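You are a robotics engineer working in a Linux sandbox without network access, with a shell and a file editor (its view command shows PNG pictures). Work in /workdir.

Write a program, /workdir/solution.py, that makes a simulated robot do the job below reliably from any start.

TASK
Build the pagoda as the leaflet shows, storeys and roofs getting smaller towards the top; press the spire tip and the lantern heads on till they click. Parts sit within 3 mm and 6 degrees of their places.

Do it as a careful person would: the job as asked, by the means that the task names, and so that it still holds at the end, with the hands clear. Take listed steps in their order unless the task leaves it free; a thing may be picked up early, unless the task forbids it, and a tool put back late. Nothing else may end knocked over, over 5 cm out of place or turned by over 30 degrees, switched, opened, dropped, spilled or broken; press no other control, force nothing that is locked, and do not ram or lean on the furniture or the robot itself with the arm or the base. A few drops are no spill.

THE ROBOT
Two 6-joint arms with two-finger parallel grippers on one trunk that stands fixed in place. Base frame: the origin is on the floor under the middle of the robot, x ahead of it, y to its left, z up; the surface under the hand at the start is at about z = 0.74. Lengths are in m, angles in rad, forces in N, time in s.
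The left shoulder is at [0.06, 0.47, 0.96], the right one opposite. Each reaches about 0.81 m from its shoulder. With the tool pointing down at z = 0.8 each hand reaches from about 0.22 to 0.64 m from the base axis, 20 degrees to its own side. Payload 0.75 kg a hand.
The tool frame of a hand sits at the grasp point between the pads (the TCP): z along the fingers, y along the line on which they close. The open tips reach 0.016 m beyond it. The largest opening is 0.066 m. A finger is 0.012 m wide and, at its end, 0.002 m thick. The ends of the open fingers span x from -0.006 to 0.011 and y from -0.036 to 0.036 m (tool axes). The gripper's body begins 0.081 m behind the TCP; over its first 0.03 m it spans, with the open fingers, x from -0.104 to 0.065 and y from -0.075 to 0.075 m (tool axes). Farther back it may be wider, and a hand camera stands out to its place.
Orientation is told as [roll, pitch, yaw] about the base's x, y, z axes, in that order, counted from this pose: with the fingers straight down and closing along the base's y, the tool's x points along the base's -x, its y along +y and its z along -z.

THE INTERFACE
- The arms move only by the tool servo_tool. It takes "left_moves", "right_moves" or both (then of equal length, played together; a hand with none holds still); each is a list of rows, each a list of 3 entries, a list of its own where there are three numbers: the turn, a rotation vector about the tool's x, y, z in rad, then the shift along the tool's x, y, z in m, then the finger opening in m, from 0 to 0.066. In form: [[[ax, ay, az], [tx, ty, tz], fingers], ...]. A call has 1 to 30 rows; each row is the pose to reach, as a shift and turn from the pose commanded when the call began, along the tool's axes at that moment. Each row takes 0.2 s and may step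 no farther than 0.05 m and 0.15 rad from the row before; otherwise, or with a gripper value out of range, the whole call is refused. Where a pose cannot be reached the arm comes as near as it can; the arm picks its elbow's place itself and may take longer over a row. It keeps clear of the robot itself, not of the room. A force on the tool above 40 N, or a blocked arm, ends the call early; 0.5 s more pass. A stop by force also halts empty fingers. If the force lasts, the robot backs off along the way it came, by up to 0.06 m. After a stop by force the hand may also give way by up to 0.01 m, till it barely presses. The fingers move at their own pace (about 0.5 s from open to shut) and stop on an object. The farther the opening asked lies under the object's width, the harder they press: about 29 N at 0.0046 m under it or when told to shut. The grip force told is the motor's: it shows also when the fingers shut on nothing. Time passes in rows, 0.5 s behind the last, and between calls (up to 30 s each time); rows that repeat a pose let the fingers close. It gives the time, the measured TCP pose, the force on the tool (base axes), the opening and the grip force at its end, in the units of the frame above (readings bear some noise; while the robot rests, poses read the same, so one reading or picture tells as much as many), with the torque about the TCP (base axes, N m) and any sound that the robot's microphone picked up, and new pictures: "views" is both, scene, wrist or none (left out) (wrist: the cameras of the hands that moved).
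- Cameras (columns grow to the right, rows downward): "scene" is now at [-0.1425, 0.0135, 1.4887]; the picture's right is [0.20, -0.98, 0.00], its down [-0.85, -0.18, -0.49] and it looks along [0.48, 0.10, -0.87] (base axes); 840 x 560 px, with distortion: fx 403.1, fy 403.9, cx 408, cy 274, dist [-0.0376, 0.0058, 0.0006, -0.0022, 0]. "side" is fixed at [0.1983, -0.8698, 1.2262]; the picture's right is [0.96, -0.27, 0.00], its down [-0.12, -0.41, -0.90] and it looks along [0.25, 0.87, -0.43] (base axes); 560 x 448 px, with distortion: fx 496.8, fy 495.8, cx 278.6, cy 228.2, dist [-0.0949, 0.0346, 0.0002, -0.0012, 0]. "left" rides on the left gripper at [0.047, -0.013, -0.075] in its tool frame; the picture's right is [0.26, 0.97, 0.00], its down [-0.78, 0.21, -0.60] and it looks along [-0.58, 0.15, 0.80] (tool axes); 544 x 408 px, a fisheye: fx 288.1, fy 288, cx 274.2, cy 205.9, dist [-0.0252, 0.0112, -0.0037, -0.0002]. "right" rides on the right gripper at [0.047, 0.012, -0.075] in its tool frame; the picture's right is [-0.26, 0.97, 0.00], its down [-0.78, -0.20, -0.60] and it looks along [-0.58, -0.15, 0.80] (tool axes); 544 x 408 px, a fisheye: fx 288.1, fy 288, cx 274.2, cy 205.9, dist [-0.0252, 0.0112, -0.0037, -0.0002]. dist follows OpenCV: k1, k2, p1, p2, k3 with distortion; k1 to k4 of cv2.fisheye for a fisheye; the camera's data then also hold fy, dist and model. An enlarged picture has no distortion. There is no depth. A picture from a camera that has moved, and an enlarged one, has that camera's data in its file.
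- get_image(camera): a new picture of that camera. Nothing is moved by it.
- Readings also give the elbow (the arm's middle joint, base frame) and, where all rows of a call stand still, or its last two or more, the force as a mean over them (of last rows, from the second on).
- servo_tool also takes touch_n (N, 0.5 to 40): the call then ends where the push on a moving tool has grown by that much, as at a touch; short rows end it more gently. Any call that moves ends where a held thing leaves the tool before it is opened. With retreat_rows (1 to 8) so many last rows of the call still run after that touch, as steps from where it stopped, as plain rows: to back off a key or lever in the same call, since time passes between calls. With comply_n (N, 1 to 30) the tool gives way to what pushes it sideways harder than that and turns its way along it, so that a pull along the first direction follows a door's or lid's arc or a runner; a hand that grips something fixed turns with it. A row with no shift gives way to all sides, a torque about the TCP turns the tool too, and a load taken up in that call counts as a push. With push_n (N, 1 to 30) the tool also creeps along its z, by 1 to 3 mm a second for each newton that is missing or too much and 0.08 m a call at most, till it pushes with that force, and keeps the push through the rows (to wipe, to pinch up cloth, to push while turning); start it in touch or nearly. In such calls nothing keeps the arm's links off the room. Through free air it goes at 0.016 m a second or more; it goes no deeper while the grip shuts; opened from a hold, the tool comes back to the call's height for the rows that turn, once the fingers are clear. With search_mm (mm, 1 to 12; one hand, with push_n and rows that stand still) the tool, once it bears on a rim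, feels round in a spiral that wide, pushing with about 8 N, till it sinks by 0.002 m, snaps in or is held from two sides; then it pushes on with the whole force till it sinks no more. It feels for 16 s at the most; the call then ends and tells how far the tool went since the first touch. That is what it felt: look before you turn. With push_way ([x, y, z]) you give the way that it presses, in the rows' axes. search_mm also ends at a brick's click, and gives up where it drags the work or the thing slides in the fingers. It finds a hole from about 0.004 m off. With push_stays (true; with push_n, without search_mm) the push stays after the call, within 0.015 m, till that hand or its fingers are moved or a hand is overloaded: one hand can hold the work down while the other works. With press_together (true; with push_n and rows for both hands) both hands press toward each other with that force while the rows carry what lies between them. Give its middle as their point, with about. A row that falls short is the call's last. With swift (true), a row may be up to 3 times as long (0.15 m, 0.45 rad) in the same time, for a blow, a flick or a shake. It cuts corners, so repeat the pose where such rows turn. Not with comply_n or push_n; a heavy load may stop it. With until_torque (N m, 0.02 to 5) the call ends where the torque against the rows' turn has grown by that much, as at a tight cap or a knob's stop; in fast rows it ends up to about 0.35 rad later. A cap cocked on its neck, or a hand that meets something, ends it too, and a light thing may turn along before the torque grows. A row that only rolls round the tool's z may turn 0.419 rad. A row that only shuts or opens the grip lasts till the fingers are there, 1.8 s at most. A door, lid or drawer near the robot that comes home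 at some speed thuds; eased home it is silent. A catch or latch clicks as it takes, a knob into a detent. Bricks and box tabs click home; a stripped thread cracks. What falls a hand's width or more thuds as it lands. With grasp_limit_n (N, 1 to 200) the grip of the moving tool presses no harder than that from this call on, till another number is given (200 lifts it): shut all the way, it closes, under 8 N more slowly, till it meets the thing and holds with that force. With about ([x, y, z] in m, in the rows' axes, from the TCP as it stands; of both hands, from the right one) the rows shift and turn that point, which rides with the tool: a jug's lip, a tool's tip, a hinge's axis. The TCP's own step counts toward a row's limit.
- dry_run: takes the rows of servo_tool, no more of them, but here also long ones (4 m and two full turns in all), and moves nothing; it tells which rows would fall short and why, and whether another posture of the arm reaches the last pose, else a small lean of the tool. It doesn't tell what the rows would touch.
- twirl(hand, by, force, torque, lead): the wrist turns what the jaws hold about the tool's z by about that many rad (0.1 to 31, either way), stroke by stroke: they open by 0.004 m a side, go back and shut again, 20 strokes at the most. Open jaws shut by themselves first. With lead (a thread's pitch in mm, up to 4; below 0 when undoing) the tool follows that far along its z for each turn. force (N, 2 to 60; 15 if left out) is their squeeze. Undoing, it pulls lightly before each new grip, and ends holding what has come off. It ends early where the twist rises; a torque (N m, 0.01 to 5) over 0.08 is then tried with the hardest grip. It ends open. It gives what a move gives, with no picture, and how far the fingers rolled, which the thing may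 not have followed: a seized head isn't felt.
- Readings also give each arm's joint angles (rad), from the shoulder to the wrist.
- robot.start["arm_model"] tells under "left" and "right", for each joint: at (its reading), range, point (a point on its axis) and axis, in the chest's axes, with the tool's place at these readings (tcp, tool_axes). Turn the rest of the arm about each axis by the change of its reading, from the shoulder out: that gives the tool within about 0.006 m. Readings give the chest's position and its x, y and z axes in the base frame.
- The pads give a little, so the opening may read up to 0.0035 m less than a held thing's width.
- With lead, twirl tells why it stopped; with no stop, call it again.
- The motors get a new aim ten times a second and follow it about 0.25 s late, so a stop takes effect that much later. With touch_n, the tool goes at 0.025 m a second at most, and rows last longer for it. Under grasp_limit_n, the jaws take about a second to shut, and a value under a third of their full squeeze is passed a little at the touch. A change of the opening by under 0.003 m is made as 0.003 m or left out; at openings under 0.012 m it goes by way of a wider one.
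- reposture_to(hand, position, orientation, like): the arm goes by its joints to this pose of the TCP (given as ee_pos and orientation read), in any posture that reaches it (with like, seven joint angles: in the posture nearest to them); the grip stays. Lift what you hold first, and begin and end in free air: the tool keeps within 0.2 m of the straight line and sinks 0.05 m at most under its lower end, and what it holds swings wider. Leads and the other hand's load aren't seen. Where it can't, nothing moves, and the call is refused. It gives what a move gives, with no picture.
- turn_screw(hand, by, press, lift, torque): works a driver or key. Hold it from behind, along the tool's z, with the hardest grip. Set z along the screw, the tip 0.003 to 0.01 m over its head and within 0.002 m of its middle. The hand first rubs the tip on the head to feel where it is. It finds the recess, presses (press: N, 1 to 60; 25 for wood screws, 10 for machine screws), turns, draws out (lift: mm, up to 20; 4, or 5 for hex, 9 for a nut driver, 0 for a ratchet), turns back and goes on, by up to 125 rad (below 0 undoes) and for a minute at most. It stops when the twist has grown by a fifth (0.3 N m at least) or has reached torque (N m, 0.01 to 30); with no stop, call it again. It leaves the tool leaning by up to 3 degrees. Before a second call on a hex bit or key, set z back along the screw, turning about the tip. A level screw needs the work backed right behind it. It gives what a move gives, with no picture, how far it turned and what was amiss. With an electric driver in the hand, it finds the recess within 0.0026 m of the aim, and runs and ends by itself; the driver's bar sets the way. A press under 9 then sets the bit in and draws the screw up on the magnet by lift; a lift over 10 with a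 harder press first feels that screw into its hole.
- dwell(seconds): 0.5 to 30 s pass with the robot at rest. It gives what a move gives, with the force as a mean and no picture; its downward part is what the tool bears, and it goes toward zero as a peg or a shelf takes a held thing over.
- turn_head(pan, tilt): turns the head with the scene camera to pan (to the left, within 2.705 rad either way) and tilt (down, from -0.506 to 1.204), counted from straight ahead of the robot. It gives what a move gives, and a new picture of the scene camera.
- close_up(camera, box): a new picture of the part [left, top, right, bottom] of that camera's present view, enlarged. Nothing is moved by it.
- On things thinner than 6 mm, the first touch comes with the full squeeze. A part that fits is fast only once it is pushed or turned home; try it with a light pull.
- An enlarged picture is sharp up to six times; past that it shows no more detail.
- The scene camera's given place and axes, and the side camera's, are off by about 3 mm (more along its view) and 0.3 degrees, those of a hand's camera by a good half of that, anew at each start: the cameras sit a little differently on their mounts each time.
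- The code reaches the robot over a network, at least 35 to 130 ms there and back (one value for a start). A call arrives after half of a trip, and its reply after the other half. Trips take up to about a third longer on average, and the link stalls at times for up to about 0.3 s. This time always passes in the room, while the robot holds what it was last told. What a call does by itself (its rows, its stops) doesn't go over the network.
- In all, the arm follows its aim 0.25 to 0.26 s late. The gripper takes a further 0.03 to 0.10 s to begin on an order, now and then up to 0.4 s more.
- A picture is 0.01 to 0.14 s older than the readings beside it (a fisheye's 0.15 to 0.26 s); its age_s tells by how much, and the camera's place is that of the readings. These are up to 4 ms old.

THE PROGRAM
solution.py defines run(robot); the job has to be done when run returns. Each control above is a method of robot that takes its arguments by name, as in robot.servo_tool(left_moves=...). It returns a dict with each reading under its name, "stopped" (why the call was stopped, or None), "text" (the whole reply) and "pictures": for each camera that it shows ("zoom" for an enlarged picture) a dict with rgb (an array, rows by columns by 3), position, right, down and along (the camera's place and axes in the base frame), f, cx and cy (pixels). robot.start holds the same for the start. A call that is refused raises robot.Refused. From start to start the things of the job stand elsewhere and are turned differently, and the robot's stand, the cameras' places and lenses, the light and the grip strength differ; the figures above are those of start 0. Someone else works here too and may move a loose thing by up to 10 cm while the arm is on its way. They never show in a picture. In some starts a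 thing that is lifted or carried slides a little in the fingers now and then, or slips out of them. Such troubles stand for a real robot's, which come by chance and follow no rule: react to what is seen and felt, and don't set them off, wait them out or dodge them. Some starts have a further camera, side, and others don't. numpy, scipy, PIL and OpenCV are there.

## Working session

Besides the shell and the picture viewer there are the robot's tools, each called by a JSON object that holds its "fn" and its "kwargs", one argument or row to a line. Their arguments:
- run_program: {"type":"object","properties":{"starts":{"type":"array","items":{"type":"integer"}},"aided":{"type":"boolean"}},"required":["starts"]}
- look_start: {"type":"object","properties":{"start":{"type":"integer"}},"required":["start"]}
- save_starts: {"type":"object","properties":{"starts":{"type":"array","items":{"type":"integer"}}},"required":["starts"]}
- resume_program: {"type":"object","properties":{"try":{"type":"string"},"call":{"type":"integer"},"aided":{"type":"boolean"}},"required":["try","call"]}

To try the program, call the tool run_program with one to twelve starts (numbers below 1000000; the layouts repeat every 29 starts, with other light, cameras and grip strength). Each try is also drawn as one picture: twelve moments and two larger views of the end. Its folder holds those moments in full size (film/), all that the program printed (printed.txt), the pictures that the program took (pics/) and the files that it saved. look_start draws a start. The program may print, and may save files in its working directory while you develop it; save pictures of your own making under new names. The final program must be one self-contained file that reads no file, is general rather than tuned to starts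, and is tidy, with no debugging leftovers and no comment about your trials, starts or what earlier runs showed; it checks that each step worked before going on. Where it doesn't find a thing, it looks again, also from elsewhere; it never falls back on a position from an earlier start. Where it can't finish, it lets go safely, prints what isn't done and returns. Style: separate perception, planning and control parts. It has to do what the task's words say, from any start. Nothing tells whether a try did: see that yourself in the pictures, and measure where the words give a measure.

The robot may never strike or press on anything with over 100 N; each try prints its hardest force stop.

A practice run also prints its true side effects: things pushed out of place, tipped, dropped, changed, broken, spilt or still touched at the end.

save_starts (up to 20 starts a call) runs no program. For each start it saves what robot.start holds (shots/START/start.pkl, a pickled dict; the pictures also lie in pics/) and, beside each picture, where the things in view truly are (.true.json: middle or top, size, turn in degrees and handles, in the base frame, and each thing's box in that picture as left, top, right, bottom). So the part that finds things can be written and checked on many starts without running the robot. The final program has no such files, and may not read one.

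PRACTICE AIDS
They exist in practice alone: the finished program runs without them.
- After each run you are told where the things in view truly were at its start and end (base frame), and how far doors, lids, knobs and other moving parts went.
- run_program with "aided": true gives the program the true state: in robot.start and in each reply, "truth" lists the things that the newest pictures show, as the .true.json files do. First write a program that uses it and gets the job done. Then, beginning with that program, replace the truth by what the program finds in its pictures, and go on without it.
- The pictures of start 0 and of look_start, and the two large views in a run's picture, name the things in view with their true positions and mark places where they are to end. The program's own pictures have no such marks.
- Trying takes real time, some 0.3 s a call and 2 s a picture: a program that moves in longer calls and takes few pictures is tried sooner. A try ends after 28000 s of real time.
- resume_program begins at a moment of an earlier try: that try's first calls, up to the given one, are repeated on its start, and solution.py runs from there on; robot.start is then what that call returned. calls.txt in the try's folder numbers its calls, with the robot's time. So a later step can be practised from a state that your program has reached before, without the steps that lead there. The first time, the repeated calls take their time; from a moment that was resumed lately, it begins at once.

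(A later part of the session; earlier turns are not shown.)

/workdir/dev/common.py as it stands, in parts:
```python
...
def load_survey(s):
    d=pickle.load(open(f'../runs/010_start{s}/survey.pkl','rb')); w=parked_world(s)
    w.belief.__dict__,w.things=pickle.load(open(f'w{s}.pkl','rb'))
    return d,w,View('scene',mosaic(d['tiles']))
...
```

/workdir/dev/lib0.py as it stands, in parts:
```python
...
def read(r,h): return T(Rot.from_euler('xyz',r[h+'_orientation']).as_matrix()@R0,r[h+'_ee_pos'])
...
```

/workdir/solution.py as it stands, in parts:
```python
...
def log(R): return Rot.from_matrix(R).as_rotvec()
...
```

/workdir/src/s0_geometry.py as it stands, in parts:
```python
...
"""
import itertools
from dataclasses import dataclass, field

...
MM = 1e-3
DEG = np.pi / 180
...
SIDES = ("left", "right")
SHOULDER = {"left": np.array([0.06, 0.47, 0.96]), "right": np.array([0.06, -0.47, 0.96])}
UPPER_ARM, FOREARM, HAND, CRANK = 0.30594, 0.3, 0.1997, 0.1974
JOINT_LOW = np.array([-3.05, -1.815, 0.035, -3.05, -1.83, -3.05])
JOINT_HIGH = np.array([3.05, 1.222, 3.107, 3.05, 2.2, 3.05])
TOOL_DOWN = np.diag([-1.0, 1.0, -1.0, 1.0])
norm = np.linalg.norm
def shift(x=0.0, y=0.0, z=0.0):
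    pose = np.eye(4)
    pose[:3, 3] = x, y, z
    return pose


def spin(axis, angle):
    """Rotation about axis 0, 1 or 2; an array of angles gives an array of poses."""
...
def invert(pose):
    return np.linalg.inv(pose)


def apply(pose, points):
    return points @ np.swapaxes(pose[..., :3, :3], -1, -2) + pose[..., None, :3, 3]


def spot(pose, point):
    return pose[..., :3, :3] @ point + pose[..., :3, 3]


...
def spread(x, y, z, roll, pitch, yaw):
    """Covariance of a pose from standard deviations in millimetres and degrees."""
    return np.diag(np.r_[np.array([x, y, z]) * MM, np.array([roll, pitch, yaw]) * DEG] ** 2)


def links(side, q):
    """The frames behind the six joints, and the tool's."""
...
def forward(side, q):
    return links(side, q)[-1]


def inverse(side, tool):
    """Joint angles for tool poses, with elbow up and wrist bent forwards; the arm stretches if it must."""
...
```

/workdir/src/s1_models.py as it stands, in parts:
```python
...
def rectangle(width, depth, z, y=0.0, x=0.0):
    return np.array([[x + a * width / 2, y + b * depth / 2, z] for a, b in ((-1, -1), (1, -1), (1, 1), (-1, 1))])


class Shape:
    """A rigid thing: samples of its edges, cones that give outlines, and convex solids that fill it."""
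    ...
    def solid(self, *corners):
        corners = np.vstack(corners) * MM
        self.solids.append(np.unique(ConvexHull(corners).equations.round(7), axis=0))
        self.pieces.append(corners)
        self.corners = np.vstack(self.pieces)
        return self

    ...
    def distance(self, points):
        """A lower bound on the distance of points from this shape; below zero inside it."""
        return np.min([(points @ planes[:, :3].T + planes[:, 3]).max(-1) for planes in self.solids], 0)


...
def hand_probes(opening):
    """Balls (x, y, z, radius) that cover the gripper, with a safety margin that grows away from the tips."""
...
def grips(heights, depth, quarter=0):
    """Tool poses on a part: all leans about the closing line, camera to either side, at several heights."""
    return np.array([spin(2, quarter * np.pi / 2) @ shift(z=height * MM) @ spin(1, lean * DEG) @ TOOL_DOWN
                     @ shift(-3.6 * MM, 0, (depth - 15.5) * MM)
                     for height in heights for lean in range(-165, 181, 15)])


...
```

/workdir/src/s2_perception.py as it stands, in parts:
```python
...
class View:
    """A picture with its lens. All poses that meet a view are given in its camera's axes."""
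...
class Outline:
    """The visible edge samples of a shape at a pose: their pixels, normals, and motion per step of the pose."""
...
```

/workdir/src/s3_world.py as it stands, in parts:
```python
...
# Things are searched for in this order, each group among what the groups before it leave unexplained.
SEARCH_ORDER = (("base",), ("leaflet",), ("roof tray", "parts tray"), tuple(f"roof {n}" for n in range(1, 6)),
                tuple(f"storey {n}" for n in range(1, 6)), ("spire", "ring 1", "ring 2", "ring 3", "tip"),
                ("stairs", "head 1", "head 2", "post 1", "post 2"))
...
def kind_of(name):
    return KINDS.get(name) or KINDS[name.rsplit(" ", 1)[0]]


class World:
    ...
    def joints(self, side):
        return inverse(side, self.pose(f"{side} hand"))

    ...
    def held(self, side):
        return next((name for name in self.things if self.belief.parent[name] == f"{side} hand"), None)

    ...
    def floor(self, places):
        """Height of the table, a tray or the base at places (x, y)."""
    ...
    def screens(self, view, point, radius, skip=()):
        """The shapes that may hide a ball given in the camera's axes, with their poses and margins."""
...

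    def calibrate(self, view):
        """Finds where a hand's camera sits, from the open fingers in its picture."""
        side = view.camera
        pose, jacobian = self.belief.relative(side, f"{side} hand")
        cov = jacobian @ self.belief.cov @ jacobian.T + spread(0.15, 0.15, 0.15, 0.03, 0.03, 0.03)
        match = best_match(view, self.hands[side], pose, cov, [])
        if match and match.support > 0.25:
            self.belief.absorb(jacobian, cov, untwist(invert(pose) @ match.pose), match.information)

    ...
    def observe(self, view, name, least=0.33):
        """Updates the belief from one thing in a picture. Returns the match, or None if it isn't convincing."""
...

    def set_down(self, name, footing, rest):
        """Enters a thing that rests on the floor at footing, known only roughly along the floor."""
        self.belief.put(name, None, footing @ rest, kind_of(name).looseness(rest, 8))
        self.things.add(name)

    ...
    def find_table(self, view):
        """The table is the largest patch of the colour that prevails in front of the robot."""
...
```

```bash
cd /workdir; cat > src/s4_planning.py <<'E'
# ======================================================================================================
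# Planning
# ======================================================================================================

HOVER = 0.035
HOP_COST = 3.0
PARKED = {side: inverse(side, shift(0.1, 0.78 * sign, 1.1) @ spin(2, 1.45 * sign) @ TOOL_DOWN)
          for side, sign in zip(SIDES, (1, -1))}
FOREARM_BALLS = np.array([[0, 0, z, 0.045] for z in np.linspace(0, FOREARM, 6)])
ROBOT_BODY = Shape().solid(*[rectangle(500, 1300, z, x=-75) for z in (0, 835)])
for shoulder in SHOULDER.values():
    ROBOT_BODY.solid(*[rectangle(190, 190, z, y=shoulder[1] / MM, x=shoulder[0] / MM) for z in (835, 1000)])


@dataclass
class Step:
    """A step of the leaflet: the part goes to its seat on the support, and engages over the last `depth`."""
    part: str
    support: str
    seat: np.ndarray
    depth: float
    fit: str = "rest"


def leaflet_steps():
    def step(part, support, x, y, z, depth, fit="rest"):
        return Step(part, support, shift(x * MM, y * MM, z * MM), depth * MM, fit)

    steps = [step("stairs", "base", 0, -30.5, 4, 10)]
    steps += [step(f"post {n}", "base", x, -68, 4, 10) for n, x in ((1, -62), (2, 62))]
    steps += [step(f"head {n}", f"post {n}", 0, 0, 30, 9, "click") for n in (1, 2)]
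    for n in range(1, 6):
        steps.append(step(f"storey {n}", f"roof {n - 1}", 0, 0, 22, 10) if n > 1 else
                     step("storey 1", "base", 0, 25, 30, 10))
        steps.append(step(f"roof {n}", f"storey {n}", 0, 0, 14, 10))
    steps.append(step("spire", "roof 5", 0, 0, 24, 14))
    steps += [step(f"ring {n}", "spire", 0, 0, 2 + 12 * n, 60 - 12 * n, "thread") for n in (1, 2, 3)]
    return steps + [step("tip", "spire", 0, 0, 52, 10, "click")]


def raised(pose, height):
    return shift(z=height) @ pose


def levelled(kind, pose):
    """A round part that lies, turned about its own axis so that its y axis is level."""
    if kind.folds < ROUND or abs(pose[2, 2]) > 0.9:
        return pose
    return pose @ spin(2, np.arctan2(pose[2, 1], pose[2, 0]))


def seat_pose(world, step):
    """Where a part is to end: on its support, and as near to its place on the base as the play allows."""
    seat, base = world.pose(step.support) @ step.seat, world.pose("base")
    yaw = np.arctan2(*(base[:3, :2].T @ seat[:3, 0])[::-1])
    if kind_of(step.part).folds == 4:
        seat = seat @ spin(2, -np.clip((yaw + np.pi / 4) % (np.pi / 2) - np.pi / 4, -0.6 * DEG, 0.6 * DEG))
    return seat


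def posture_cost(side, tools):
    """How awkward tool poses are for an arm; infinite where it can't take them."""
    q = inverse(side, tools)
    bend, lean = q[..., 2] - CRANK, np.arccos(np.clip(-tools[..., 2, 2], -1, 1))
    sight = np.arccos(np.clip(0.47 * tools[..., 2, 0] - 0.88 * tools[..., 2, 2], -1, 1))
    cost = ((lean / 0.7) ** 2 + (tools[..., 2, 1] / 0.15) ** 2 + (sight / 1.2) ** 4 + (0.5 / (bend + 1e-6)) ** 3
            + (q[..., 3] / 1.5) ** 2 + (0.35 / (q[..., 4] + 1e-6)) ** 2 + (q[..., 5] / 2.7) ** 10)
    possible = (bend > 0.33) & (q[..., 4] > 0.3) & ((q > JOINT_LOW + 0.2) & (q < JOINT_HIGH - 0.2)).all(-1)
    return np.where(possible, cost, np.inf)


def gaps(world, side, q, probes, skip=(), extra=()):
    """For each posture, how far the arm keeps from the table and from each thing that it comes near."""
    frames = links(side, q)
    centres = np.concatenate([apply(frames[-1], probes[:, :3]), apply(frames[2], FOREARM_BALLS[:, :3])], 1)
    radii = np.broadcast_to(np.r_[probes[:, 3], FOREARM_BALLS[:, 3]], centres.shape[:2])
    found = [(centres[..., 2] - TABLE - radii).min(1)]
    things = [(kind_of(name).shape, world.pose(name)) for name in world.things if name not in skip]
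    low, high = centres.min((0, 1)) - 0.08, centres.max((0, 1)) + 0.08
    for shape, pose in [*things, *extra, (ROBOT_BODY, np.eye(4))]:
        corners = apply(pose, shape.corners)
        if (corners.min(0) < high).all() and (corners.max(0) > low).all():
            outside = np.maximum(corners.min(0) - centres, centres - corners.max(0)).max(-1)
            gap, near = outside - radii, outside - radii < 0.03
            gap[near] = np.maximum(gap[near], shape.distance(apply(invert(pose), centres[near])) - radii[near])
            found.append(gap.min(1))
    return np.array(found).T


def carried_probes(world, side, opening):
    """Balls in the tool's axes that cover the hand and what it holds."""
    probes, name = hand_probes(opening), world.held(side)
    if name is None:
        return probes
    shape = kind_of(name).shape
    points = apply(world.belief.local[name], shape.points[::1 + len(shape.points) // 50])
    return np.vstack([probes, np.c_[points, np.full(len(points), MM)]])


def densify(side, postures, stride, turn):
    """Adds postures in between, so that the tool's steps stay under a stride and a turn."""
    dense = [postures[0]]
    for a, b in zip(postures, postures[1:]):
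        tools = forward(side, np.linspace(a, b, 9))
        steps = invert(tools[:-1]) @ tools[1:]
        angle = np.arccos(np.clip((np.trace(steps, axis1=1, axis2=2) - 2) / 2, -1, 1))
        count = np.ceil(8 * max(norm(steps[:, :3, 3], axis=1).max() / stride, angle.max() / turn, 1e-3))
        dense += list(np.linspace(a, b, int(count) + 1)[1:])
    return np.array(dense)


def transit(world, side, goal, opening):
    """Joint angles along a short way to the goal that keeps clear of everything."""
    start, chance = world.joints(side), np.random.default_rng(0)
    probes, skip = carried_probes(world, side, max(opening, world.opening[side])), [world.held(side)]

    def lifted(q, height):
        tool, via = forward(side, q), q.copy()
        via[:3] = inverse(side, raised(tool, max(0.0, height - tool[2, 3])))[:3]
        via[2] = max(via[2], CRANK + 0.3)
        via[4] = np.clip(q[4] + q[1] + q[2] - via[1] - via[2], 0.3, 2.0)
        return via

    options = [[start, goal]]
    for height in np.arange(0.82, 1.2, 0.04):
        first, last = lifted(start, height), lifted(goal, height)
        options += [[start, first, goal], [start, last, goal], [start, first, last, goal]]
        for _ in range(12):
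            middle = (first + last) / 2 + chance.normal(size=6) * [0.25, 0.3, 0.35, 0, 0.3, 0]
            options.append([start, first, np.clip(middle, [-2, -1.2, 0.5, -3, 0.3, -3], JOINT_HIGH - 0.2), last, goal])
    lengths = [norm(np.diff(option, axis=0) * [5, 5, 3, 1, 1, 0.3], axis=1).sum() + 0.1 * len(option)
               for option in options]
    best = -np.inf, None
    for index in np.argsort(lengths):
        path = densify(side, options[index], 0.012, 0.1)
        gap = gaps(world, side, path, probes, skip)
        gone = np.r_[0, np.cumsum(norm(np.diff(forward(side, path)[:, :3, 3], axis=0), axis=1))][:, None]
        wanted = np.minimum(gap[0] + 0.25 * gone, gap[-1] + 0.25 * (gone[-1] - gone)) - 2 * MM
        spare = (gap - np.minimum(wanted, np.r_[0.07, np.full(gap.shape[1] - 1, 0.025)])).min()
        best = max(best, (spare, index))
        if spare >= 0:
            break
    return np.array(options[best[1]])


def free_places(world, name):
    """Footings on the table and the trays with room for the part, where both arms come nearest."""
    cell, origin = 0.002, world.table[0]
    free = np.zeros(((world.table[1] - origin) / cell).astype(int)[::-1], np.uint8)
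    free[8:-8, 8:-8] = 1
    for other in world.things - {name} - {world.held(side) for side in SIDES}:
        for piece in kind_of(other).shape.pieces[other.endswith("tray"):]:
            cells = (apply(world.pose(other), piece)[:, :2] - origin) / cell
            cv2.fillConvexPoly(free, cv2.convexHull(cells.round().astype(np.int32)), 0)
    room = cv2.distanceTransform(free, cv2.DIST_L2, 5) * cell - 0.9 * kind_of(name).shape.radius
    rows, columns = np.nonzero(room > 0.008)
    places = origin + cell * np.c_[columns, rows]
    merit = 2 * np.minimum(room[rows, columns], 0.03) - np.max([norm(places - at[:2], axis=1)
                                                                for at in SHOULDER.values()], 0)
    found = []
    while len(places) and len(found) < 40:
        found.append(places[merit.argmax()])
        apart = norm(places - found[-1], axis=1) > 0.035
        places, merit = places[apart], merit[apart]
    return np.array([shift(*place, z) for place, z in zip(found, world.floor(np.array(found)))])


@dataclass
class Hold:
    """A hand at a part: the part's pose, the tool's pose in the part's axes, and the opening to come and go with."""
    side: str
    pose: np.ndarray
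    grip: np.ndarray
    opening: float


class Route:
    """The easiest way to bring a part to its seat: in one go, or putting it down on the way to change the grip.

    The states are the seat, the part's present pose and poses on the floor. Their costs for each hand and grip
    are first judged by the arm's posture alone; those on the best way are then checked for room, until all are.
    """

    def __init__(self, world, name, seat, lift):
        self.world, self.name, self.kind = world, name, kind_of(name)
        holder = next((side for side in SIDES if world.held(side) == name), None)
        self.grips = self.kind.grips
        if holder:
            self.grips = np.vstack([self.grips, [invert(world.belief.local[name])]])
        self.local = self.kind.turns @ self.grips[:, None]
        self.poses = np.array([seat, levelled(self.kind, world.pose(name))])
        self.lifts = {0: lift}
        self.costs = np.vstack([self.posture_costs(pose[None], self.lifts.get(k, HOVER)).min(-1)
                                for k, pose in enumerate(self.poses)])
        self.holds = {}
        if holder:
            self.costs[1] = np.inf
            self.costs[1, SIDES.index(holder), -1], self.holds[1] = 0, None
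        self.cost, self.legs = self.solve()
        if self.cost > 2 * HOP_COST:
            self.add_stations()
            self.cost, self.legs = self.solve()

    def posture_costs(self, poses, lift):
        """Costs by pose, hand, grip and turn, for poses that differ only along the floor."""
        attitude = poses[0] @ self.local
        usable = (attitude[..., 2, 2] < 0.1) & (abs(attitude[..., 2, 1]) < 0.45)
        tools = poses[:, None] @ self.local[usable]
        costs = np.full((len(poses), 2) + usable.shape, np.inf, np.float32)
        for hand, side in enumerate(SIDES):
            costs[:, hand, usable] = np.maximum(posture_cost(side, tools), posture_cost(side, raised(tools, lift)))
        return costs

    def add_stations(self):
        footings = free_places(self.world, self.name)
        for rest in self.kind.rests[:2] if len(footings) else ():
            upright = rest[2, 2] > 0.99
            if upright and self.name == "spire":
                continue
            yaws = spin(2, np.arange(ROUND // self.kind.folds if upright else ROUND) * 2 * np.pi / ROUND)
            poses = (footings[:, None] @ yaws @ rest).reshape(-1, 4, 4)
            self.poses = np.vstack([self.poses, poses])
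            self.costs = np.vstack([self.costs, self.posture_costs(poses, HOVER).min(-1) + 1.5 * (not upright)])

    def check(self, state):
        """Adds the cost of cramped room to a state, and keeps the best turn and opening for each grip."""
        pose, lift = self.poses[state], self.lifts.get(state, HOVER)
        postures = self.posture_costs(pose[None], lift)[0]
        openings = [min(self.kind.width + extra * MM, 0.066) for extra in (11, 6)]
        costs = np.stack([postures] * len(openings), -1)
        for (hand, side), (k, opening) in itertools.product(enumerate(SIDES), enumerate(openings)):
            usable = postures[hand] < 12
            costs[hand, ~usable, k] = np.inf
            if usable.any():
                gap = np.min([gaps(self.world, side, inverse(side, raised(pose @ self.local[usable], height)),
                                   hand_probes(opening), [self.name], [(self.kind.shape, pose)], every=True)
                              for height in (0, lift / 2)], 0)
                costs[hand, usable, k] += np.where(gap > 0.6 * MM, (2 * MM / gap) ** 2, np.inf).sum(1)
        costs = costs.reshape(2, len(self.grips), -1)
        self.costs[state] = costs.min(-1) + np.nan_to_num(self.costs[state] - postures.min(-1), posinf=0)
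        self.holds[state] = [[Hold(side, pose, self.local[grip, best // len(openings)], openings[best % len(openings)])
                              for grip, best in enumerate(costs[hand].argmin(-1))] for hand, side in enumerate(SIDES)]

    def solve(self):
        """The total cost, and the legs as (state from, state to, hand, grip)."""
        while True:
            costs = self.costs.reshape(len(self.costs), -1)
            ahead = [np.r_[0, np.full(len(costs) - 1, np.inf)]]
            for _ in range(3):
                ahead.append((costs + (costs + ahead[-1][:, None]).min(0)).min(1) + HOP_COST)
                ahead[-1][0] = 0
                total, ahead[-1][1] = ahead[-1][1], np.inf
            if np.isinf(total):
                return total, []
            legs, state = [], 1
            for rest in ahead[-2::-1]:
                if state:
                    target, grip = np.unravel_index((costs[state] + costs + rest[:, None]).argmin(), costs.shape)
                    legs.append((state, target, *divmod(grip, len(self.grips))))
                    state = target
            unchecked = {state for leg in legs for state in leg[:2]} - set(self.holds)
            if not unchecked:
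                return total, legs
            for state in unchecked:
                self.check(state)

    def first_leg(self):
        """How to take the part (None if it is held), how to put it down, and whether that is on its seat."""
        source, target, hand, grip = self.legs[0]
        return self.holds[source] and self.holds[source][hand][grip], self.holds[target][hand][grip], target == 0


def viewpoint(world, view, tool, name):
    """A tool pose near this one from which the hand's camera sees as much of a thing as the load lets it."""
    side, kind = view.camera, kind_of(name)
    tools = np.array([tool] + [shift(far * np.cos(angle), far * np.sin(angle), rise) @ tool
                               for far in (0.025, 0.05, 0.08, 0.11) for rise in (0, 0.03)
                               for angle in np.arange(8) * np.pi / 4])
    gap = gaps(world, side, inverse(side, tools), carried_probes(world, side, world.opening[side]),
               [world.held(side)]).min(1)
    tools = tools[(np.isfinite(posture_cost(side, tools)) & (gap > 0.012)) | (np.arange(len(tools)) == 0)]
    merits = []
    for candidate in tools:
        with world.imagining(side, candidate):
            outline = world.outline(view, name)
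        merits.append(min(len(outline) / outline.total, 0.7) - 3 * norm((candidate - tool)[:3, 3]))
    return tools[np.argmax(merits)]


E
python - <<'E'
p='/workdir/src/s4_planning.py'; s=open(p).read()
s=s.replace('''    low, high = centres.min((0, 1)) - 0.08, centres.max((0, 1)) + 0.08
    for shape, pose in [*things, *extra, (ROBOT_BODY, np.eye(4))]:
        corners = apply(pose, shape.corners)
        if (corners.min(0) < high).all() and (corners.max(0) > low).all():
            outside = np.maximum(corners.min(0) - centres, centres - corners.max(0)).max(-1)
            gap, near = outside - radii, outside - radii < 0.03
            gap[near] = np.maximum(gap[near], shape.distance(apply(invert(pose), centres[near])) - radii[near])
            found.append(gap.min(1))
    return np.array(found).T
''','''    low, high = (centres - radii[..., None]).min(0), (centres + radii[..., None]).max(0)
    for shape, pose in [*things, *extra, (ROBOT_BODY, np.eye(4))]:
        corners = apply(pose, shape.corners)
        close = np.maximum(corners.min(0) - high, low - corners.max(0)).max(-1) < FAR
        points, radius = centres[:, close], radii[:, close]
        gap = np.maximum(corners.min(0) - points, points - corners.max(0)).max(-1) - radius
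        near = gap < FAR
        gap[near] = np.maximum(gap[near], shape.distance(apply(invert(pose), points[near])) - radius[near])
        found.append(gap.min(1, initial=FAR))
    return np.array(found).T
''').replace(", every=True","").replace("HOP_COST = 3.0\n","FAR = 0.03\nHOP_COST = 3.0\n").replace("from each thing that it comes near.","from each thing, the latter counted up to FAR.")
s=s.replace("side, kind = view.camera, kind_of(name)","side = view.camera")
open(p,'w').write(s)
p='/workdir/src/s3_world.py'; s=open(p).read()
s=s.replace('''    def calibrate(self, view):''','''    @contextlib.contextmanager
    def imagining(self, side, tool):
        """For a moment, believes the hand to be elsewhere."""
        real = self.belief.local[f"{side} arm"]
        self.belief.local[f"{side} arm"] = tool @ invert(self.belief.local[f"{side} hand"])
        yield
        self.belief.local[f"{side} arm"] = real

    def outline(self, view, name):
        shape, pose = kind_of(name).shape, invert(self.pose(view.camera)) @ self.pose(name)
        return Outline(view, shape, pose, self.screens(view, spot(pose, shape.centre), shape.radius, [name]))

    def calibrate(self, view):''')
s=s.replace('''    def set_down(self''','''    def update(self, view, names=None):
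        """Observes the things that a picture should show. Returns those it shows, and those plainly missing."""
        outlines = {name: self.outline(view, name) for name in sorted(names or self.things)}
        seen, missing = set(), set()
        for name, outline in sorted(outlines.items(), key=lambda entry: -len(entry[1])):
            if len(outline) >= 12 and self.observe(view, name):
                seen.add(name)
            elif len(outline) >= 25 and len(outline) > 0.6 * outline.total:
                missing.add(name)
        return seen, missing

    def set_down(self''')
open(p,'w').write(s)
p='/workdir/src/s0_geometry.py'; s=open(p).read()
s=s.replace("import itertools\n","import contextlib\nimport itertools\n")
open(p,'w').write(s)
E
cat > dev/t7.py <<'E'
from common import *
np.seterr(all='ignore')
def desc(h):
    T=h.pose@h.grip; return f'{h.side[0]} {T[:3,3]} lean{np.degrees(np.arccos(-T[2,2])):.0f} o{h.opening*1e3:.0f}'
for s in map(int,sys.argv[1:]):
    d,w,v=load_survey(s); w.find_table(View('scene',d['scene'])); print('start',s,w.pose('base')[:2,3])
    for st in leaflet_steps():
        t0=time.time(); seat=seat_pose(w,st); lift=st.depth+.02
        if st.fit=='thread': seat=raised(seat,st.depth-.009); lift=.03
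        r=Route(w,st.part,seat,lift)
        print(f'{st.part:9} {r.cost:5.1f} {time.time()-t0:.1f}s chk{len(r.holds)}',' | '.join(desc(r.holds[a][h][g])+' > '+desc(r.holds[b][h][g]) for a,b,h,g in r.legs))
        w.belief.put(st.part,'base',invert(w.pose('base'))@seat_pose(w,st),spread(*[.1]*6))
E
cd dev; OMP_NUM_THREADS=1 python t7.py 24
```

```text
start 24 [0.404 0.16 ]
stairs      4.1 0.0s chk2 l [ 0.282 -0.004  0.779] lean0 o43 > l [0.377 0.157 0.777] lean0 o43
post 1      8.1 1.7s chk6 r [ 0.409 -0.202  0.782] lean0 o23 > r [ 0.288 -0.011  0.782] lean0 o23 | l [ 0.288 -0.009  0.782] lean0 o23 > l [0.33  0.211 0.78 ] lean0 o23
post 2      4.7 0.4s chk2 l [ 0.308 -0.079  0.781] lean15 o23 > l [0.345 0.084 0.779] lean15 o23
head 1      4.4 0.5s chk2 l [0.285 0.358 0.767] lean15 o36 > l [0.329 0.207 0.795] lean15 o36
head 2      5.7 0.7s chk2 r [ 0.324 -0.159  0.765] lean30 o36 > r [0.345 0.082 0.793] lean30 o36
storey 1    8.4 0.7s chk16 r [ 0.504 -0.173  0.769] lean0 o66 > r [ 0.289 -0.01   0.768] lean0 o66 | l [ 0.289 -0.01   0.768] lean0 o66 > l [0.432 0.164 0.792] lean0 o66
roof 1      4.2 0.1s chk2 l [0.51  0.326 0.788] lean1 o35 > l [0.432 0.164 0.825] lean0 o35
storey 2    4.6 0.1s chk2 l [ 0.418 -0.003  0.767] lean15 o62 > l [0.429 0.158 0.827] lean15 o62
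roof 2      4.2 0.1s chk2 l [0.377 0.352 0.788] lean1 o35 > l [0.432 0.164 0.861] lean0 o35
storey 3    8.2 0.9s chk22 r [ 0.428 -0.088  0.768] lean0 o57 > r [ 0.289 -0.01   0.768] lean0 o57 | l [ 0.289 -0.01   0.768] lean0 o57 > l [0.432 0.164 0.864] lean0 o57
roof 3      4.1 0.0s chk2 l [0.549 0.498 0.787] lean1 o35 > l [0.432 0.164 0.897] lean0 o35
storey 4    6.7 0.2s chk2 l [ 0.483 -0.017  0.765] lean30 o52 > l [0.421 0.163 0.897] lean30 o52
roof 4      4.4 0.0s chk2 l [0.306 0.503 0.787] lean1 o35 > l [0.432 0.164 0.931] lean0 o35
storey 5   14.6 1.0s chk26 r [ 0.594 -0.122  0.762] lean45 o47 > r [ 0.289 -0.012  0.768] lean45 o47 | l [ 0.283 -0.013  0.768] lean0 o47 > l [0.432 0.164 0.936] lean0 o47
roof 5      4.0 0.0s chk2 l [0.412 0.59  0.78 ] lean3 o35 > l [0.432 0.164 0.969] lean0 o35
spire      11.4 1.1s chk2 r [ 0.432 -0.186  0.798] lean59 o19 > r [0.425 0.155 1.004] lean60 o19
ring 1      6.0 1.4s chk2 l [ 0.363 -0.101  0.764] lean30 o34 > l [0.42  0.161 1.023] lean30 o34
ring 2      4.8 0.4s chk2 l [ 0.343 -0.057  0.766] lean15 o34 > l [0.423 0.162 1.025] lean15 o34
ring 3      8.5 4.9s chk15 r [ 0.4   -0.259  0.762] lean0 o34 > r [ 0.282 -0.005  0.767] lean0 o34 | l [ 0.282 -0.003  0.767] lean0 o34 > l [0.432 0.166 1.026] lean0 o34
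tip        13.9 0.5s chk2 r [ 0.483 -0.249  0.76 ] lean0 o28 > r [0.43  0.153 1.008] lean90 o28
```

{"fn": "run_program", "kwargs": {
  "starts": [24],
  "aided": true
}}

```text
start 24: the program ran to its end; ended at 610 s after 433 calls; force stops 0; side effects: pagoda head1 is still touched; picture: runs/011_start24/film.png
truly, at the start (base frame, m): pagoda base middle [0.405, 0.164, 0.76], turned -83.0 degrees; stone stairs middle [0.28, 0.0, 0.761], turned -90.0 degrees; first storey middle [0.5, -0.17, 0.758], turned -90.0 degrees; first roof middle [0.516, 0.334, 0.762], turned -176.0 degrees; second storey middle [0.425, 0.0, 0.758], turned -90.0 degrees; second roof middle [0.379, 0.358, 0.762], turned -92.0 degrees; third storey middle [0.425, -0.085, 0.758], turned -90.0 degrees; third roof middle [0.558, 0.5, 0.762], turned 9.0 degrees; fourth storey middle [0.491, -0.018, 0.758], turned 56.0 degrees; fourth roof middle [0.308, 0.51, 0.762], turned -92.0 degrees; fifth storey middle [0.599, -0.12, 0.752], turned -4.0 degrees; fifth roof middle [0.416, 0.592, 0.759], turned -119.0 degrees; spire middle [0.425, -0.175, 0.777], turned -90.0 degrees; spire ring middle [0.398, -0.258, 0.746], turned 136.0 degrees; spire ring middle [0.35, -0.055, 0.752], turned -90.0 degrees; spire ring middle [0.364, -0.106, 0.752], turned -5.0 degrees
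truly, at the end (base frame, m): pagoda base middle [0.404, 0.164, 0.76], turned -83.0 degrees; stone stairs middle [0.374, 0.161, 0.761], turned -82.0 degrees; first storey middle [0.5, -0.17, 0.758], turned -90.0 degrees; first roof middle [0.516, 0.334, 0.762], turned -176.0 degrees; second storey middle [0.425, 0.0, 0.758], turned -90.0 degrees; second roof middle [0.379, 0.358, 0.762], turned -92.0 degrees; third storey middle [0.425, -0.085, 0.758], turned -90.0 degrees; third roof middle [0.558, 0.5, 0.762], turned 9.0 degrees; fourth storey middle [0.491, -0.018, 0.758], turned 56.0 degrees; fourth roof middle [0.308, 0.51, 0.762], turned -92.0 degrees; fifth storey middle [0.599, -0.12, 0.752], turned -4.0 degrees; fifth roof middle [0.416, 0.592, 0.759], turned -119.0 degrees; spire middle [0.425, -0.175, 0.777], turned -90.0 degrees; spire ring middle [0.398, -0.258, 0.746], turned 136.0 degrees; spire ring middle [0.35, -0.055, 0.752], turned -90.0 degrees; spire ring middle [0.364, -0.106, 0.752], turned -5.0 degrees
head 2: it doesn't go in
head 1: the head 1 isn't where it was
ne 1594, in pick
    self.look(arm.side, name)
    ~~~~~~~~~^^^^^^^^^^^^^^^^
  File "solution.py", line 1556, in look
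    raise Trouble(f"the {name} isn't where it was")
<run_path>.Trouble: the head 1 isn't where it was

During handling of the above exception, another exception occurred:

Traceback (most recent call last):
  File "solution.py", line 1772, in run
    b.build()
    ~~~~~~~^^
  File "solution.py", line 1516, in build
    self.recover()
    ~~~~~~~~~~~~^^
  File "solution.py", line 1680, in <lambda>
    old=getattr(cls,name); setattr(cls,name,lambda self,*a,**k:f(old,self,*a,**k))
                                                               ~^^^^^^^^^^^^^^^^^
  File "solution.py", line 1758, in _
    if RECOVERS[0]>MAX_RECOVER: raise SystemError('too many recoveries')
                                ^^^^^^^^^^^^^^^^^^^^^^^^^^^^^^^^^^^^^^^^
SystemError: too many recoveries

calls 433 looks 37 real 833s cpu 61s
```

```bash
cd /workdir
ls runs/011_start24 | head -8; du -sh runs/011_start24; cut -c1-330 runs/011_start24/log.txt | head -90
```

```text
calls.pkl
calls.txt
film
film.png
log.txt
look1.pkl
look10.pkl
look11.pkl
65M	runs/011_start24
[  11    22]   look1 scene f1534 0.2s: base 0.90/354/1.4/s17, leaflet 0.78/58/1.1/s4  
[  11    44] SURVEY missing [] 24s
[  11    44] PICK stairs left [284.  -4. 779.] lean0 o43 q[-1.13  0.82  1.25  0.    1.08 -1.14]
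[  15    68]   look2 left f288 0.5s: parts tray 0.88/255/8.4/s10, storey 4 0.76/114/0.7/s2, storey 2 0.93/105/0.5/s2, base 0.86/98/0.5/s0, stairs 0.80/110/0.2/s1, head 2 0.63/114/0.9/s3, post 1 0.58/83/0.3/s1, leaflet 0.98/20/0.9/s3  
[  21    74]   settle [ 6.66  3.12  4.03 -0.49 -0.22  0.39] -> [ 0.04  0.77 -0.82 -0.85 -0.76  0.17] 5 calls
[  23    77]   look3 left f288 0.3s: parts tray 0.86/245/0.7/s5, storey 2 0.92/105/0.1/s0, storey 4 0.80/105/0.2/s0, stairs 0.68/97/0.3/s1, base 0.84/53/0.2/s1, leaflet 0.99/15/0.1/s0  
[  25    78]   settle [-1.01 -1.03 -3.63 -0.19 -0.11 -0.27] -> [ 0.18 -0.21  0.57  0.45  0.01  0.04] 2 calls
[  27    84]   end pick w 0.031 truth err (array([ 0.9, -2.7,  0.3,  0.2]), 1) base (array([ 0.3, -2.8,  0.2,  0.2]), 0)
[  27    84] MOUNT stairs left [378. 158. 776.] lean0 o43 q[-0.77  0.6   1.68 -0.    0.85 -0.9 ]
[  29    90]   look4 left f288 0.5s: base 0.82/171/3.0/s5, stairs 0.75/90/0.2/s1, roof 2 0.79/57/5.8/s8, storey 2 0.94/53/0.9/s2, roof tray 0.92/26/1.3/s6, parts tray 0.78/22/0.1/s0  
[  31    94]   look5 left f288 0.2s: base 0.79/150/0.4/s3, stairs 0.74/90/0.1/s0, roof 2 0.77/47/0.1/s0, storey 2 0.92/36/0.3/s1, roof tray 0.94/22/0.3/s1, parts tray 0.79/19/0.1/s0  
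[  32    95]   look6 left f1043 0.1s: stairs 0.71/90/0.2/s2, base 0.85/12/0.1/s0  
[  46   113]   settle [-0.91 -1.03 -6.24  0.46 -0.18 -0.09] -> [ 0.35  0.86 -0.78  0.37 -1.39 -0.11] 14 calls
[  49   118]   lower [[-0.4 2.3 -15.6 1] [-0.5 2.3 -15.5 9] [-0.6 2.1 -15.1 12]] tilt [ 0.47 -1.27  0.01]
[  56   126]   settle [-1.82  5.64 -4.51  0.8   0.09 -0.27] -> [-0.1  -0.07 -0.2  -0.25  0.68  0.1 ] 6 calls
[  61   134]   lower [[1.8 -0.1 -15.7 -2] [1.3 0.0 -15.9 4] [-0.4 0.5 -14.7 7] [-1.6 0.5 -14.0 8] [-1.9 0.4 -14.2 9]] tilt [ 2.7   3.44 -0.46]
[  69   144]   settle [ 2.76 -1.18 -2.16  0.09 -0.33  0.17] -> [-0.15 -0.23  0.16 -0.09 -0.11 -0.05] 7 calls
[  72   149]   lower [[-1.5 1.0 -15.7 4] [-1.9 1.3 -15.7 8] [-1.8 1.4 -15.5 12]] tilt [ 0.12  0.14 -0.16]
[  87   167]   settle [ 2.92 -1.76 -0.47 -0.19 -0.24 -0.04] -> [ 0.96 -1.16  1.3   0.67  0.61 -0.02] 14 calls
[  94   177]   lower [[-1.4 -0.1 -13.5 -2] [-2.1 -0.2 -11.5 0] [-2.0 0.0 -11.5 4] [-1.6 -0.1 -9.6 1] [-1.0 -0.0 -6.3 1] [0.5 -0.1 -5.8 5] [0.5 -0.0 -5.7 12]] tilt [ 1.67  0.37 -0.01]
[  98   183]   look7 left f288 0.3s: base 0.77/176/1.4/s14, stairs 0.76/86/0.6/s3, roof 2 0.80/71/0.1/s0, storey 2 0.91/67/0.1/s0, roof tray 0.84/33/0.3/s2, parts tray 0.84/22/0.1/s0, roof 1 0.64/18/4.2/s5, leaflet 0.99/14/0.6/s1  
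[  98   183]   end mount w 0.0434 truth err (array([ 0.3, -1.9, -1.3, -0.4]), 0) base (array([ 0.8, -1.5,  0.1,  0. ]), 0)
[  98   184] PICK post 1 left [309. -77. 781.] lean15 o23 q[-1.07  1.01  0.88 -0.24  1.11 -2.08]
[ 100   188]   look8 left f288 0.3s: parts tray 0.85/216/1.0/s2, ring 1 0.89/108/0.2/s0, base 0.87/99/1.0/s2, post 1 0.64/57/1.3/s9, storey 3 0.88/28/0.1/s0  
[ 102   191]   settle [-1.33 -1.91  3.99 -0.46  0.04 -0.16] -> [-0.68 -0.72  1.15 -0.48 -0.33  0.01] 1 calls
[ 104   193]   look9 left f288 0.3s: parts tray 0.90/168/0.1/s1, ring 1 0.87/108/0.4/s1, post 1 0.70/81/0.5/s4, base 0.88/69/0.1/s0  
[ 105   194]   settle [-2.18 -2.45 -1.03 -0.34 -0.27 -0.29] -> [-0.59 -0.52  0.19 -0.49  0.71  0.24] 1 calls
[ 107   198]   end pick w 0.0106 truth err None base (array([ 0.9, -0.9,  0.1, -0. ]), 0)
[ 107   199] MOUNT post 1 left [335. 212. 778.] lean14 o23 q[-0.74  0.56  1.78 -0.03  1.04 -0.06]
[ 110   211]   look10 left f288 0.4s: base 0.79/142/2.2/s3, roof 2 0.93/106/2.0/s9, post 1 0.52/64/0.2/s0, roof tray 0.79/42/0.3/s1, roof 1 0.89/36/1.2/s2  
[ 112   216]   look11 left f288 0.3s: base 0.72/109/0.3/s1, roof 2 0.87/87/0.3/s1, post 1 0.67/63/0.1/s0, roof tray 0.84/31/0.2/s1, stairs 0.56/21/0.6/s1, roof 1 0.82/18/0.8/s2  
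[ 113   217]   look12 left f1469 0.1s: post 1 0.73/65/0.4/s2, base 0.77/18/0.1/s1  
[ 116   221]   settle [ 2.22  1.48 -5.61  0.2  -0.07  0.05] -> [ 0.04  0.04  0.53 -0.06  0.52  1.22] 3 calls
[ 124   233]   lower [[-0.6 -0.5 -13.3 2] [-0.2 -0.6 -10.1 2] [0.0 -0.5 -7.5 5] [-0.8 -0.1 -7.3 12] [-0.7 -0.3 -5.3 15] [-0.5 -0.2 -1.8 14] [-0.7 -0.0 -0.7 14] [-0.4 0.1 0.1 15]] tilt [0.99 1.7  2.06]
[ 128   240]   look13 left f288 0.3s: base 0.75/157/0.3/s2, roof 2 0.90/103/0.5/s3, post 1 0.80/62/0.4/s1, stairs 0.60/44/0.3/s1, roof tray 0.90/33/0.1/s1, parts tray 0.90/25/0.3/s1, roof 1 0.89/25/0.1/s0  
[ 128   240]   end mount w 0.0228 truth err None base (array([ 0.5, -0.6,  0. ,  0.1]), 0)
[ 130   246] PICK post 2 right [ 412. -211.  778.] lean30 o23 q[0.4  0.63 1.74 0.67 0.94 1.04]
[ 133   254]   look14 right f288 0.4s: parts tray 0.77/224/10.1/s8, head 2 0.68/109/0.5/s1, post 2 0.63/82/2.2/s15, storey 1 0.90/77/0.3/s1, storey 5 0.90/62/0.5/s1, spire 0.88/41/0.3/s0, storey 3 0.97/39/0.6/s2  
[ 135   257]   look15 right f288 0.3s: parts tray 0.73/170/0.4/s3, head 2 0.69/109/0.1/s0, storey 1 0.94/88/0.1/s0, post 2 0.66/82/0.4/s3, ring 3 0.93/42/0.1/s0, spire 0.84/41/0.1/s0, storey 5 0.87/21/0.1/s0  
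[ 137   260]   look16 right f288 0.2s: parts tray 0.76/146/0.2/s2, head 2 0.70/109/0.1/s0, storey 1 0.97/86/0.3/s1, post 2 0.70/81/0.2/s1, ring 3 0.93/60/0.0/s0, spire 0.86/41/0.0/s0  
[ 139   262]   settle [-1.89 -0.18 -1.66 -0.06 -0.03  0.2 ] -> [ 0.56  0.11 -0.51 -0.12 -0.29  0.5 ] 1 calls
[ 141   265]   look17 right f288 0.3s: parts tray 0.73/126/0.2/s1, head 2 0.76/109/0.1/s0, post 2 0.72/55/0.1/s0, storey 1 0.96/55/0.2/s1, ring 3 0.83/50/0.1/s0, spire 0.86/41/0.1/s0  
[ 148   271]   settle [ 0.39  0.2  -4.16 -0.19 -0.14 -0.31] -> [ 0.5   0.24  0.22 -0.03 -0.07  0.11] 7 calls
[ 150   276]   end pick w 0.0108 truth err None base (array([-0.4, -1.1,  0.1, -0.1]), 0)
[ 150   276] MOUNT post 2 right [345.  84. 777.] lean30 o23 q[0.99 0.94 1.11 0.49 0.74 2.13]
[ 153   289]   look18 right f288 0.5s: base 0.78/209/2.7/s3, ring 2 0.76/111/0.6/s1, stairs 0.74/91/0.2/s0, post 2 0.79/45/0.2/s0, post 1 0.59/34/1.2/s2  
[ 155   294]   look19 right f288 0.2s: base 0.80/77/1.0/s5, post 2 0.84/43/0.1/s0, stairs 0.82/42/0.2/s1, ring 2 0.84/39/0.6/s2  
[ 156   295]   look20 right f1486 0.1s: post 2 0.89/44/0.3/s3  
[ 170   314]   settle [ 9.05  1.52 -0.27  1.49  0.19 -0.55] -> [ 1.12  0.38  0.01  0.03 -0.22  1.22] 14 calls
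[ 172   317]   lower [[-1.7 -3.4 -17.8 3] [-1.7 -3.2 -17.5 4]] tilt [-1.23  0.36  1.77]
[ 183   332]   settle [ 0.8   1.3  -0.86  0.03  0.23 -0.31] -> [-0.01 -0.22  0.99  0.96 -0.2  -2.83] 10 calls
[ 190   343]   lower [[-1.0 -1.7 -15.6 3] [-0.9 -1.9 -12.2 0] [-0.8 -2.0 -11.7 1] [0.0 -1.2 -8.4 0] [-0.0 -1.3 -7.2 5] [-0.3 -1.6 -7.2 7] [-0.4 -1.8 -7.1 8]] tilt [-1.06  0.11 -0.41]
[ 194   350]   look21 right f288 0.2s: base 0.83/136/0.5/s2, ring 2 0.77/111/0.2/s0, post 2 0.72/65/0.7/s1, stairs 0.76/49/0.1/s0  
[ 194   350]   end mount w 0.0226 truth err None base (array([-0.9, -1.9,  0.1, -0.3]), 0)
[ 197   361] PICK head 1 left [287. 361. 767.] lean15 o36 q[-0.36  0.33  2.31 -0.16  0.74 -0.29]
[ 200   366]   look22 left f288 0.4s: roof 2 0.91/107/1.3/s5, roof tray 0.91/71/3.2/s21, head 1 0.77/62/0.3/s1, roof 4 0.62/31/2.9/s3, roof 1 0.92/16/0.9/s1, base 0.72/15/0.2/s0  
[ 202   369]   look23 left f288 0.4s: roof 1 0.89/102/0.5/s2, roof 2 0.87/100/0.5/s2, roof tray 0.89/92/0.4/s5, roof 4 0.77/91/0.4/s2, head 1 0.87/62/0.1/s0, base 0.85/42/0.8/s3, post 1 0.85/39/1.3/s4, roof 3 0.97/14/3.5/s2  
[ 204   372]   look24 left f288 0.2s: roof 2 0.90/104/0.3/s1, roof tray 0.86/76/0.3/s2, head 1 0.84/62/0.2/s1, roof 4 0.70/57/0.3/s1, roof 1 0.86/34/0.2/s0, base 0.88/23/0.1/s0  
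[ 207   375]   settle [-2.77  2.19 -0.42  0.19  0.73 -0.09] -> [ 0.09  1.16  0.88 -0.2   0.14  0.82] 2 calls
[ 209   377]   look25 left f288 0.2s: roof 2 0.87/102/0.7/s6, roof tray 0.84/65/0.3/s2, head 1 0.81/62/0.4/s5, roof 4 0.90/20/0.1/s0  
[ 210   378]   settle [-3.03  1.88 -2.29  0.43  0.22  0.34] -> [ 0.47 -0.29  0.24  0.3   0.33  0.18] 1 calls
[ 212   383]   end pick w 0.0228 truth err None base (array([-2. , -1. ,  0.5, -0.1]), 0)
[ 212   384] MOUNT head 1 left [328. 212. 797.] lean15 o36 q[-0.84  0.49  1.84  0.17  1.03  0.5 ]
[ 214   393]   look26 left f288 0.5s: base 0.75/162/2.1/s1, ring 2 0.68/117/0.9/s1, storey 2 0.84/104/0.3/s1, post 1 0.87/66/0.1/s0, post 2 0.69/66/1.6/s4, head 1 0.78/61/0.2/s1, roof tray 0.64/42/0.0/s0, roof 1 0.98/28/0.4/s1, parts tray 0.77/24/0.1/s0, roof 2 0.92/22/0.2/s0, storey 3 NO  
[ 216   398]   look27 left f288 0.3s: base 0.83/119/0.1/s0, storey 2 0.87/81/0.0/s0, post 2 0.62/67/0.3/s1, head 1 0.78/61/0.1/s0, stairs 0.67/55/0.1/s0, roof tray 0.64/43/0.1/s0, ring 2 0.69/37/0.1/s0, roof 1 0.97/29/0.1/s0, parts tray 0.75/27/0.1/s0, roof 2 0.93/25/0.0/s0  
[ 217   400]   look28 left f1484 0.1s: head 1 0.79/55/0.3/s3, base 0.47/14/0.1/s0  
[ 231   424]   settle [-2.58 -2.68 -6.03  0.05  1.02 -0.09] -> [0.64 0.1  1.92 1.02 0.1  0.1 ] 14 calls
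[ 239   440]   lower [[-2.4 1.0 -13.4 6] [-1.0 1.1 -12.2 4] [-0.1 0.0 -10.8 9] [-0.4 0.5 -9.9 15] [-1.0 -0.9 -8.6 19] [-2.3 -0.4 -6.6 22] [-1.0 -1.0 -5.2 19] [3.7 -3.8 2.9 10]] tilt [ 0.5  -0.86 -0.76]
[ 251   465]   press [[-0.6 0.5 -1.5 -1 3 12] [-1.7 -0.0 -2.1 -2 4 16] [-1.4 -0.5 -2.5 -1 4 21] [-1.5 -2.2 -6.7 2 1 14] [-1.3 -1.8 -10.1 3 0 11] [-1.0 -0.7 -10.9 3 0 13] [-3.1 3.9 -14.8 2 1 11] [-2.9 3.6 -14.9 0 3 15] [-2.3 3.3 -15.1 0 5 19] [0.6 -0.4 -17.0 2 3 17] [0.6 -0.6 -17.1 3 3 20] [0.4 -0.7 -17.1 0 4 21]]
[ 255   472]   look29 left f288 0.3s: base 0.87/122/0.3/s1, storey 2 0.87/79/0.1/s0, stairs 0.70/69/0.0/s0, post 2 0.56/67/0.2/s1, ring 2 0.55/65/0.1/s0, head 1 NO, parts tray 0.77/39/0.1/s0, roof tray 0.78/35/0.1/s0, roof 2 0.91/19/0.1/s0, roof 1 0.98/18/0.1/s0, storey 4 0.77/13/0.1/s0 MISSING {'head 1'}
[ 255   472]   end mount w 0.036 truth err None base (array([-1.7,  0.4,  0.5, -0.1]), 0)
[ 257   479] PICK head 2 right [ 324. -155.  765.] lean30 o36 q[ 0.99  0.81  1.42 -0.25  1.38 -0.4 ]
[ 260   488]   look30 right f288 0.4s: parts tray 0.81/153/0.8/s1, storey 1 0.92/135/0.4/s1, ring 3 0.79/114/0.2/s0, ring 2 0.85/111/0.4/s1, ring 1 0.88/108/0.1/s0, tip 0.74/82/0.2/s0, head 2 0.68/62/0.2/s1, spire 0.78/45/0.2/s0, storey 2 0.88/40/0.2/s0  
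[ 262   490]   look31 right f288 0.3s: parts tray 0.85/152/0.1/s2, storey 1 0.94/127/0.3/s2, ring 2 0.86/111/0.2/s1, ring 3 0.78/111/0.2/s1, tip 0.75/82/0.2/s0, ring 1 0.87/75/0.1/s0, head 2 0.67/65/0.2/s1, spire 0.76/45/0.1/s0, storey 2 0.82/21/0.0/s0  
[ 265   494]   settle [ 2.05 -6.28 -2.56 -0.74  0.65 -1.07] -> [ 0.41  1.08  2.17  0.05  0.47 -0.78] 2 calls
[ 267   496]   look32 right f288 0.3s: parts tray 0.83/141/0.3/s1, ring 3 0.78/114/0.1/s0, ring 2 0.82/79/0.1/s0, ring 1 0.85/67/0.2/s1, head 2 0.58/62/0.1/s0, tip 0.80/47/0.1/s0, storey 1 0.79/30/0.1/s0, spire 0.81/21/0.0/s0  
[ 273   501]   settle [ 0.49 -1.7  -1.85 -0.26 -0.1  -0.1 ] -> [ 0.03  0.18 -0.13 -0.21 -0.04  1.86] 6 calls
[ 275   506]   end pick w 0.023 truth err None base (array([-1.9,  0.2,  0.5, -0.1]), 0)
[ 275   507] MOUNT head 2 right [343.  86. 796.] lean29 o36 q[1.   0.91 1.1  0.46 0.78 2.18]
[ 278   521]   look33 right f288 0.5s: base 0.83/132/0.8/s1, ring 2 0.75/111/0.2/s0, ring 1 0.72/79/0.1/s0, post 2 0.76/66/0.1/s0, head 2 0.83/53/0.4/s1, stairs 0.76/29/0.2/s0, parts tray 0.88/17/0.1/s0  
[ 280   527]   look34 right f288 0.2s: base 0.72/127/0.3/s1, ring 2 0.78/103/0.1/s0, stairs 0.82/61/0.2/s1, head 2 0.83/54/0.2/s0, parts tray 0.83/20/0.1/s0  
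[ 281   528]   look35 right f1490 0.1s: head 2 0.94/53/0.5/s3  
[ 295   553]   settle [ 2.04  3.89 -0.05  0.66 -0.64  0.  ] -> [-0.35  0.15  1.29 -0.59 -0.11  0.64] 14 calls
[ 299   561]   lower [[-1.4 -1.3 -14.4 2] [-0.6 -1.6 -12.1 6] [-1.0 -2.3 -12.1 6] [-1.3 -2.8 -12.1 8]] tilt [-2.77  0.33  1.67]
[ 302   568]   settle [ 0.73  2.51 -1.07  0.09 -0.2  -0.1 ] -> [-0.11 -0.25 -0.31  0.08 -0.2  -0.52] 2 calls
[ 307   577]   lower [[0.1 -1.5 -13.5 2] [-1.4 -2.2 -12.8 4] [-0.8 -1.8 -12.0 6] [-0.4 -1.3 -11.8 8] [-0.3 -1.1 -11.7 9]] tilt [-1.67  0.03  0.65]
[ 309   582]   settle [ 0.35 -0.8  -3.6   0.22 -0.08  0.05] -> [ 0.18 -0.03 -0.82 -0.01 -0.05  0.27] 1 calls
[ 315   593]   lower [[-0.7 -2.7 -17.5 -1] [0.6 0.6 -12.4 -2] [-1.3 -2.8 -14.2 -1] [-0.2 -0.9 -12.3 1] [-0.4 -1.3 -12.2 3] [-0.3 -1.2 -12.1 4]] tilt [-2.4   0.31  3.66]
[ 328   617]   settle [ 2.37  1.77 -0.58  0.34  0.19 -0.6 ] -> [-0.13  0.1  -0.04  0.31  0.18 -0.03] 12 calls
[ 332   624]   lower [[-1.7 -2.3 -15.2 1] [-1.8 -2.4 -14.3 5] [-1.9 -1.9 -14.2 4] [-2.3 -1.9 -14.2 7]] tilt [-1.19  0.28  1.09]
```

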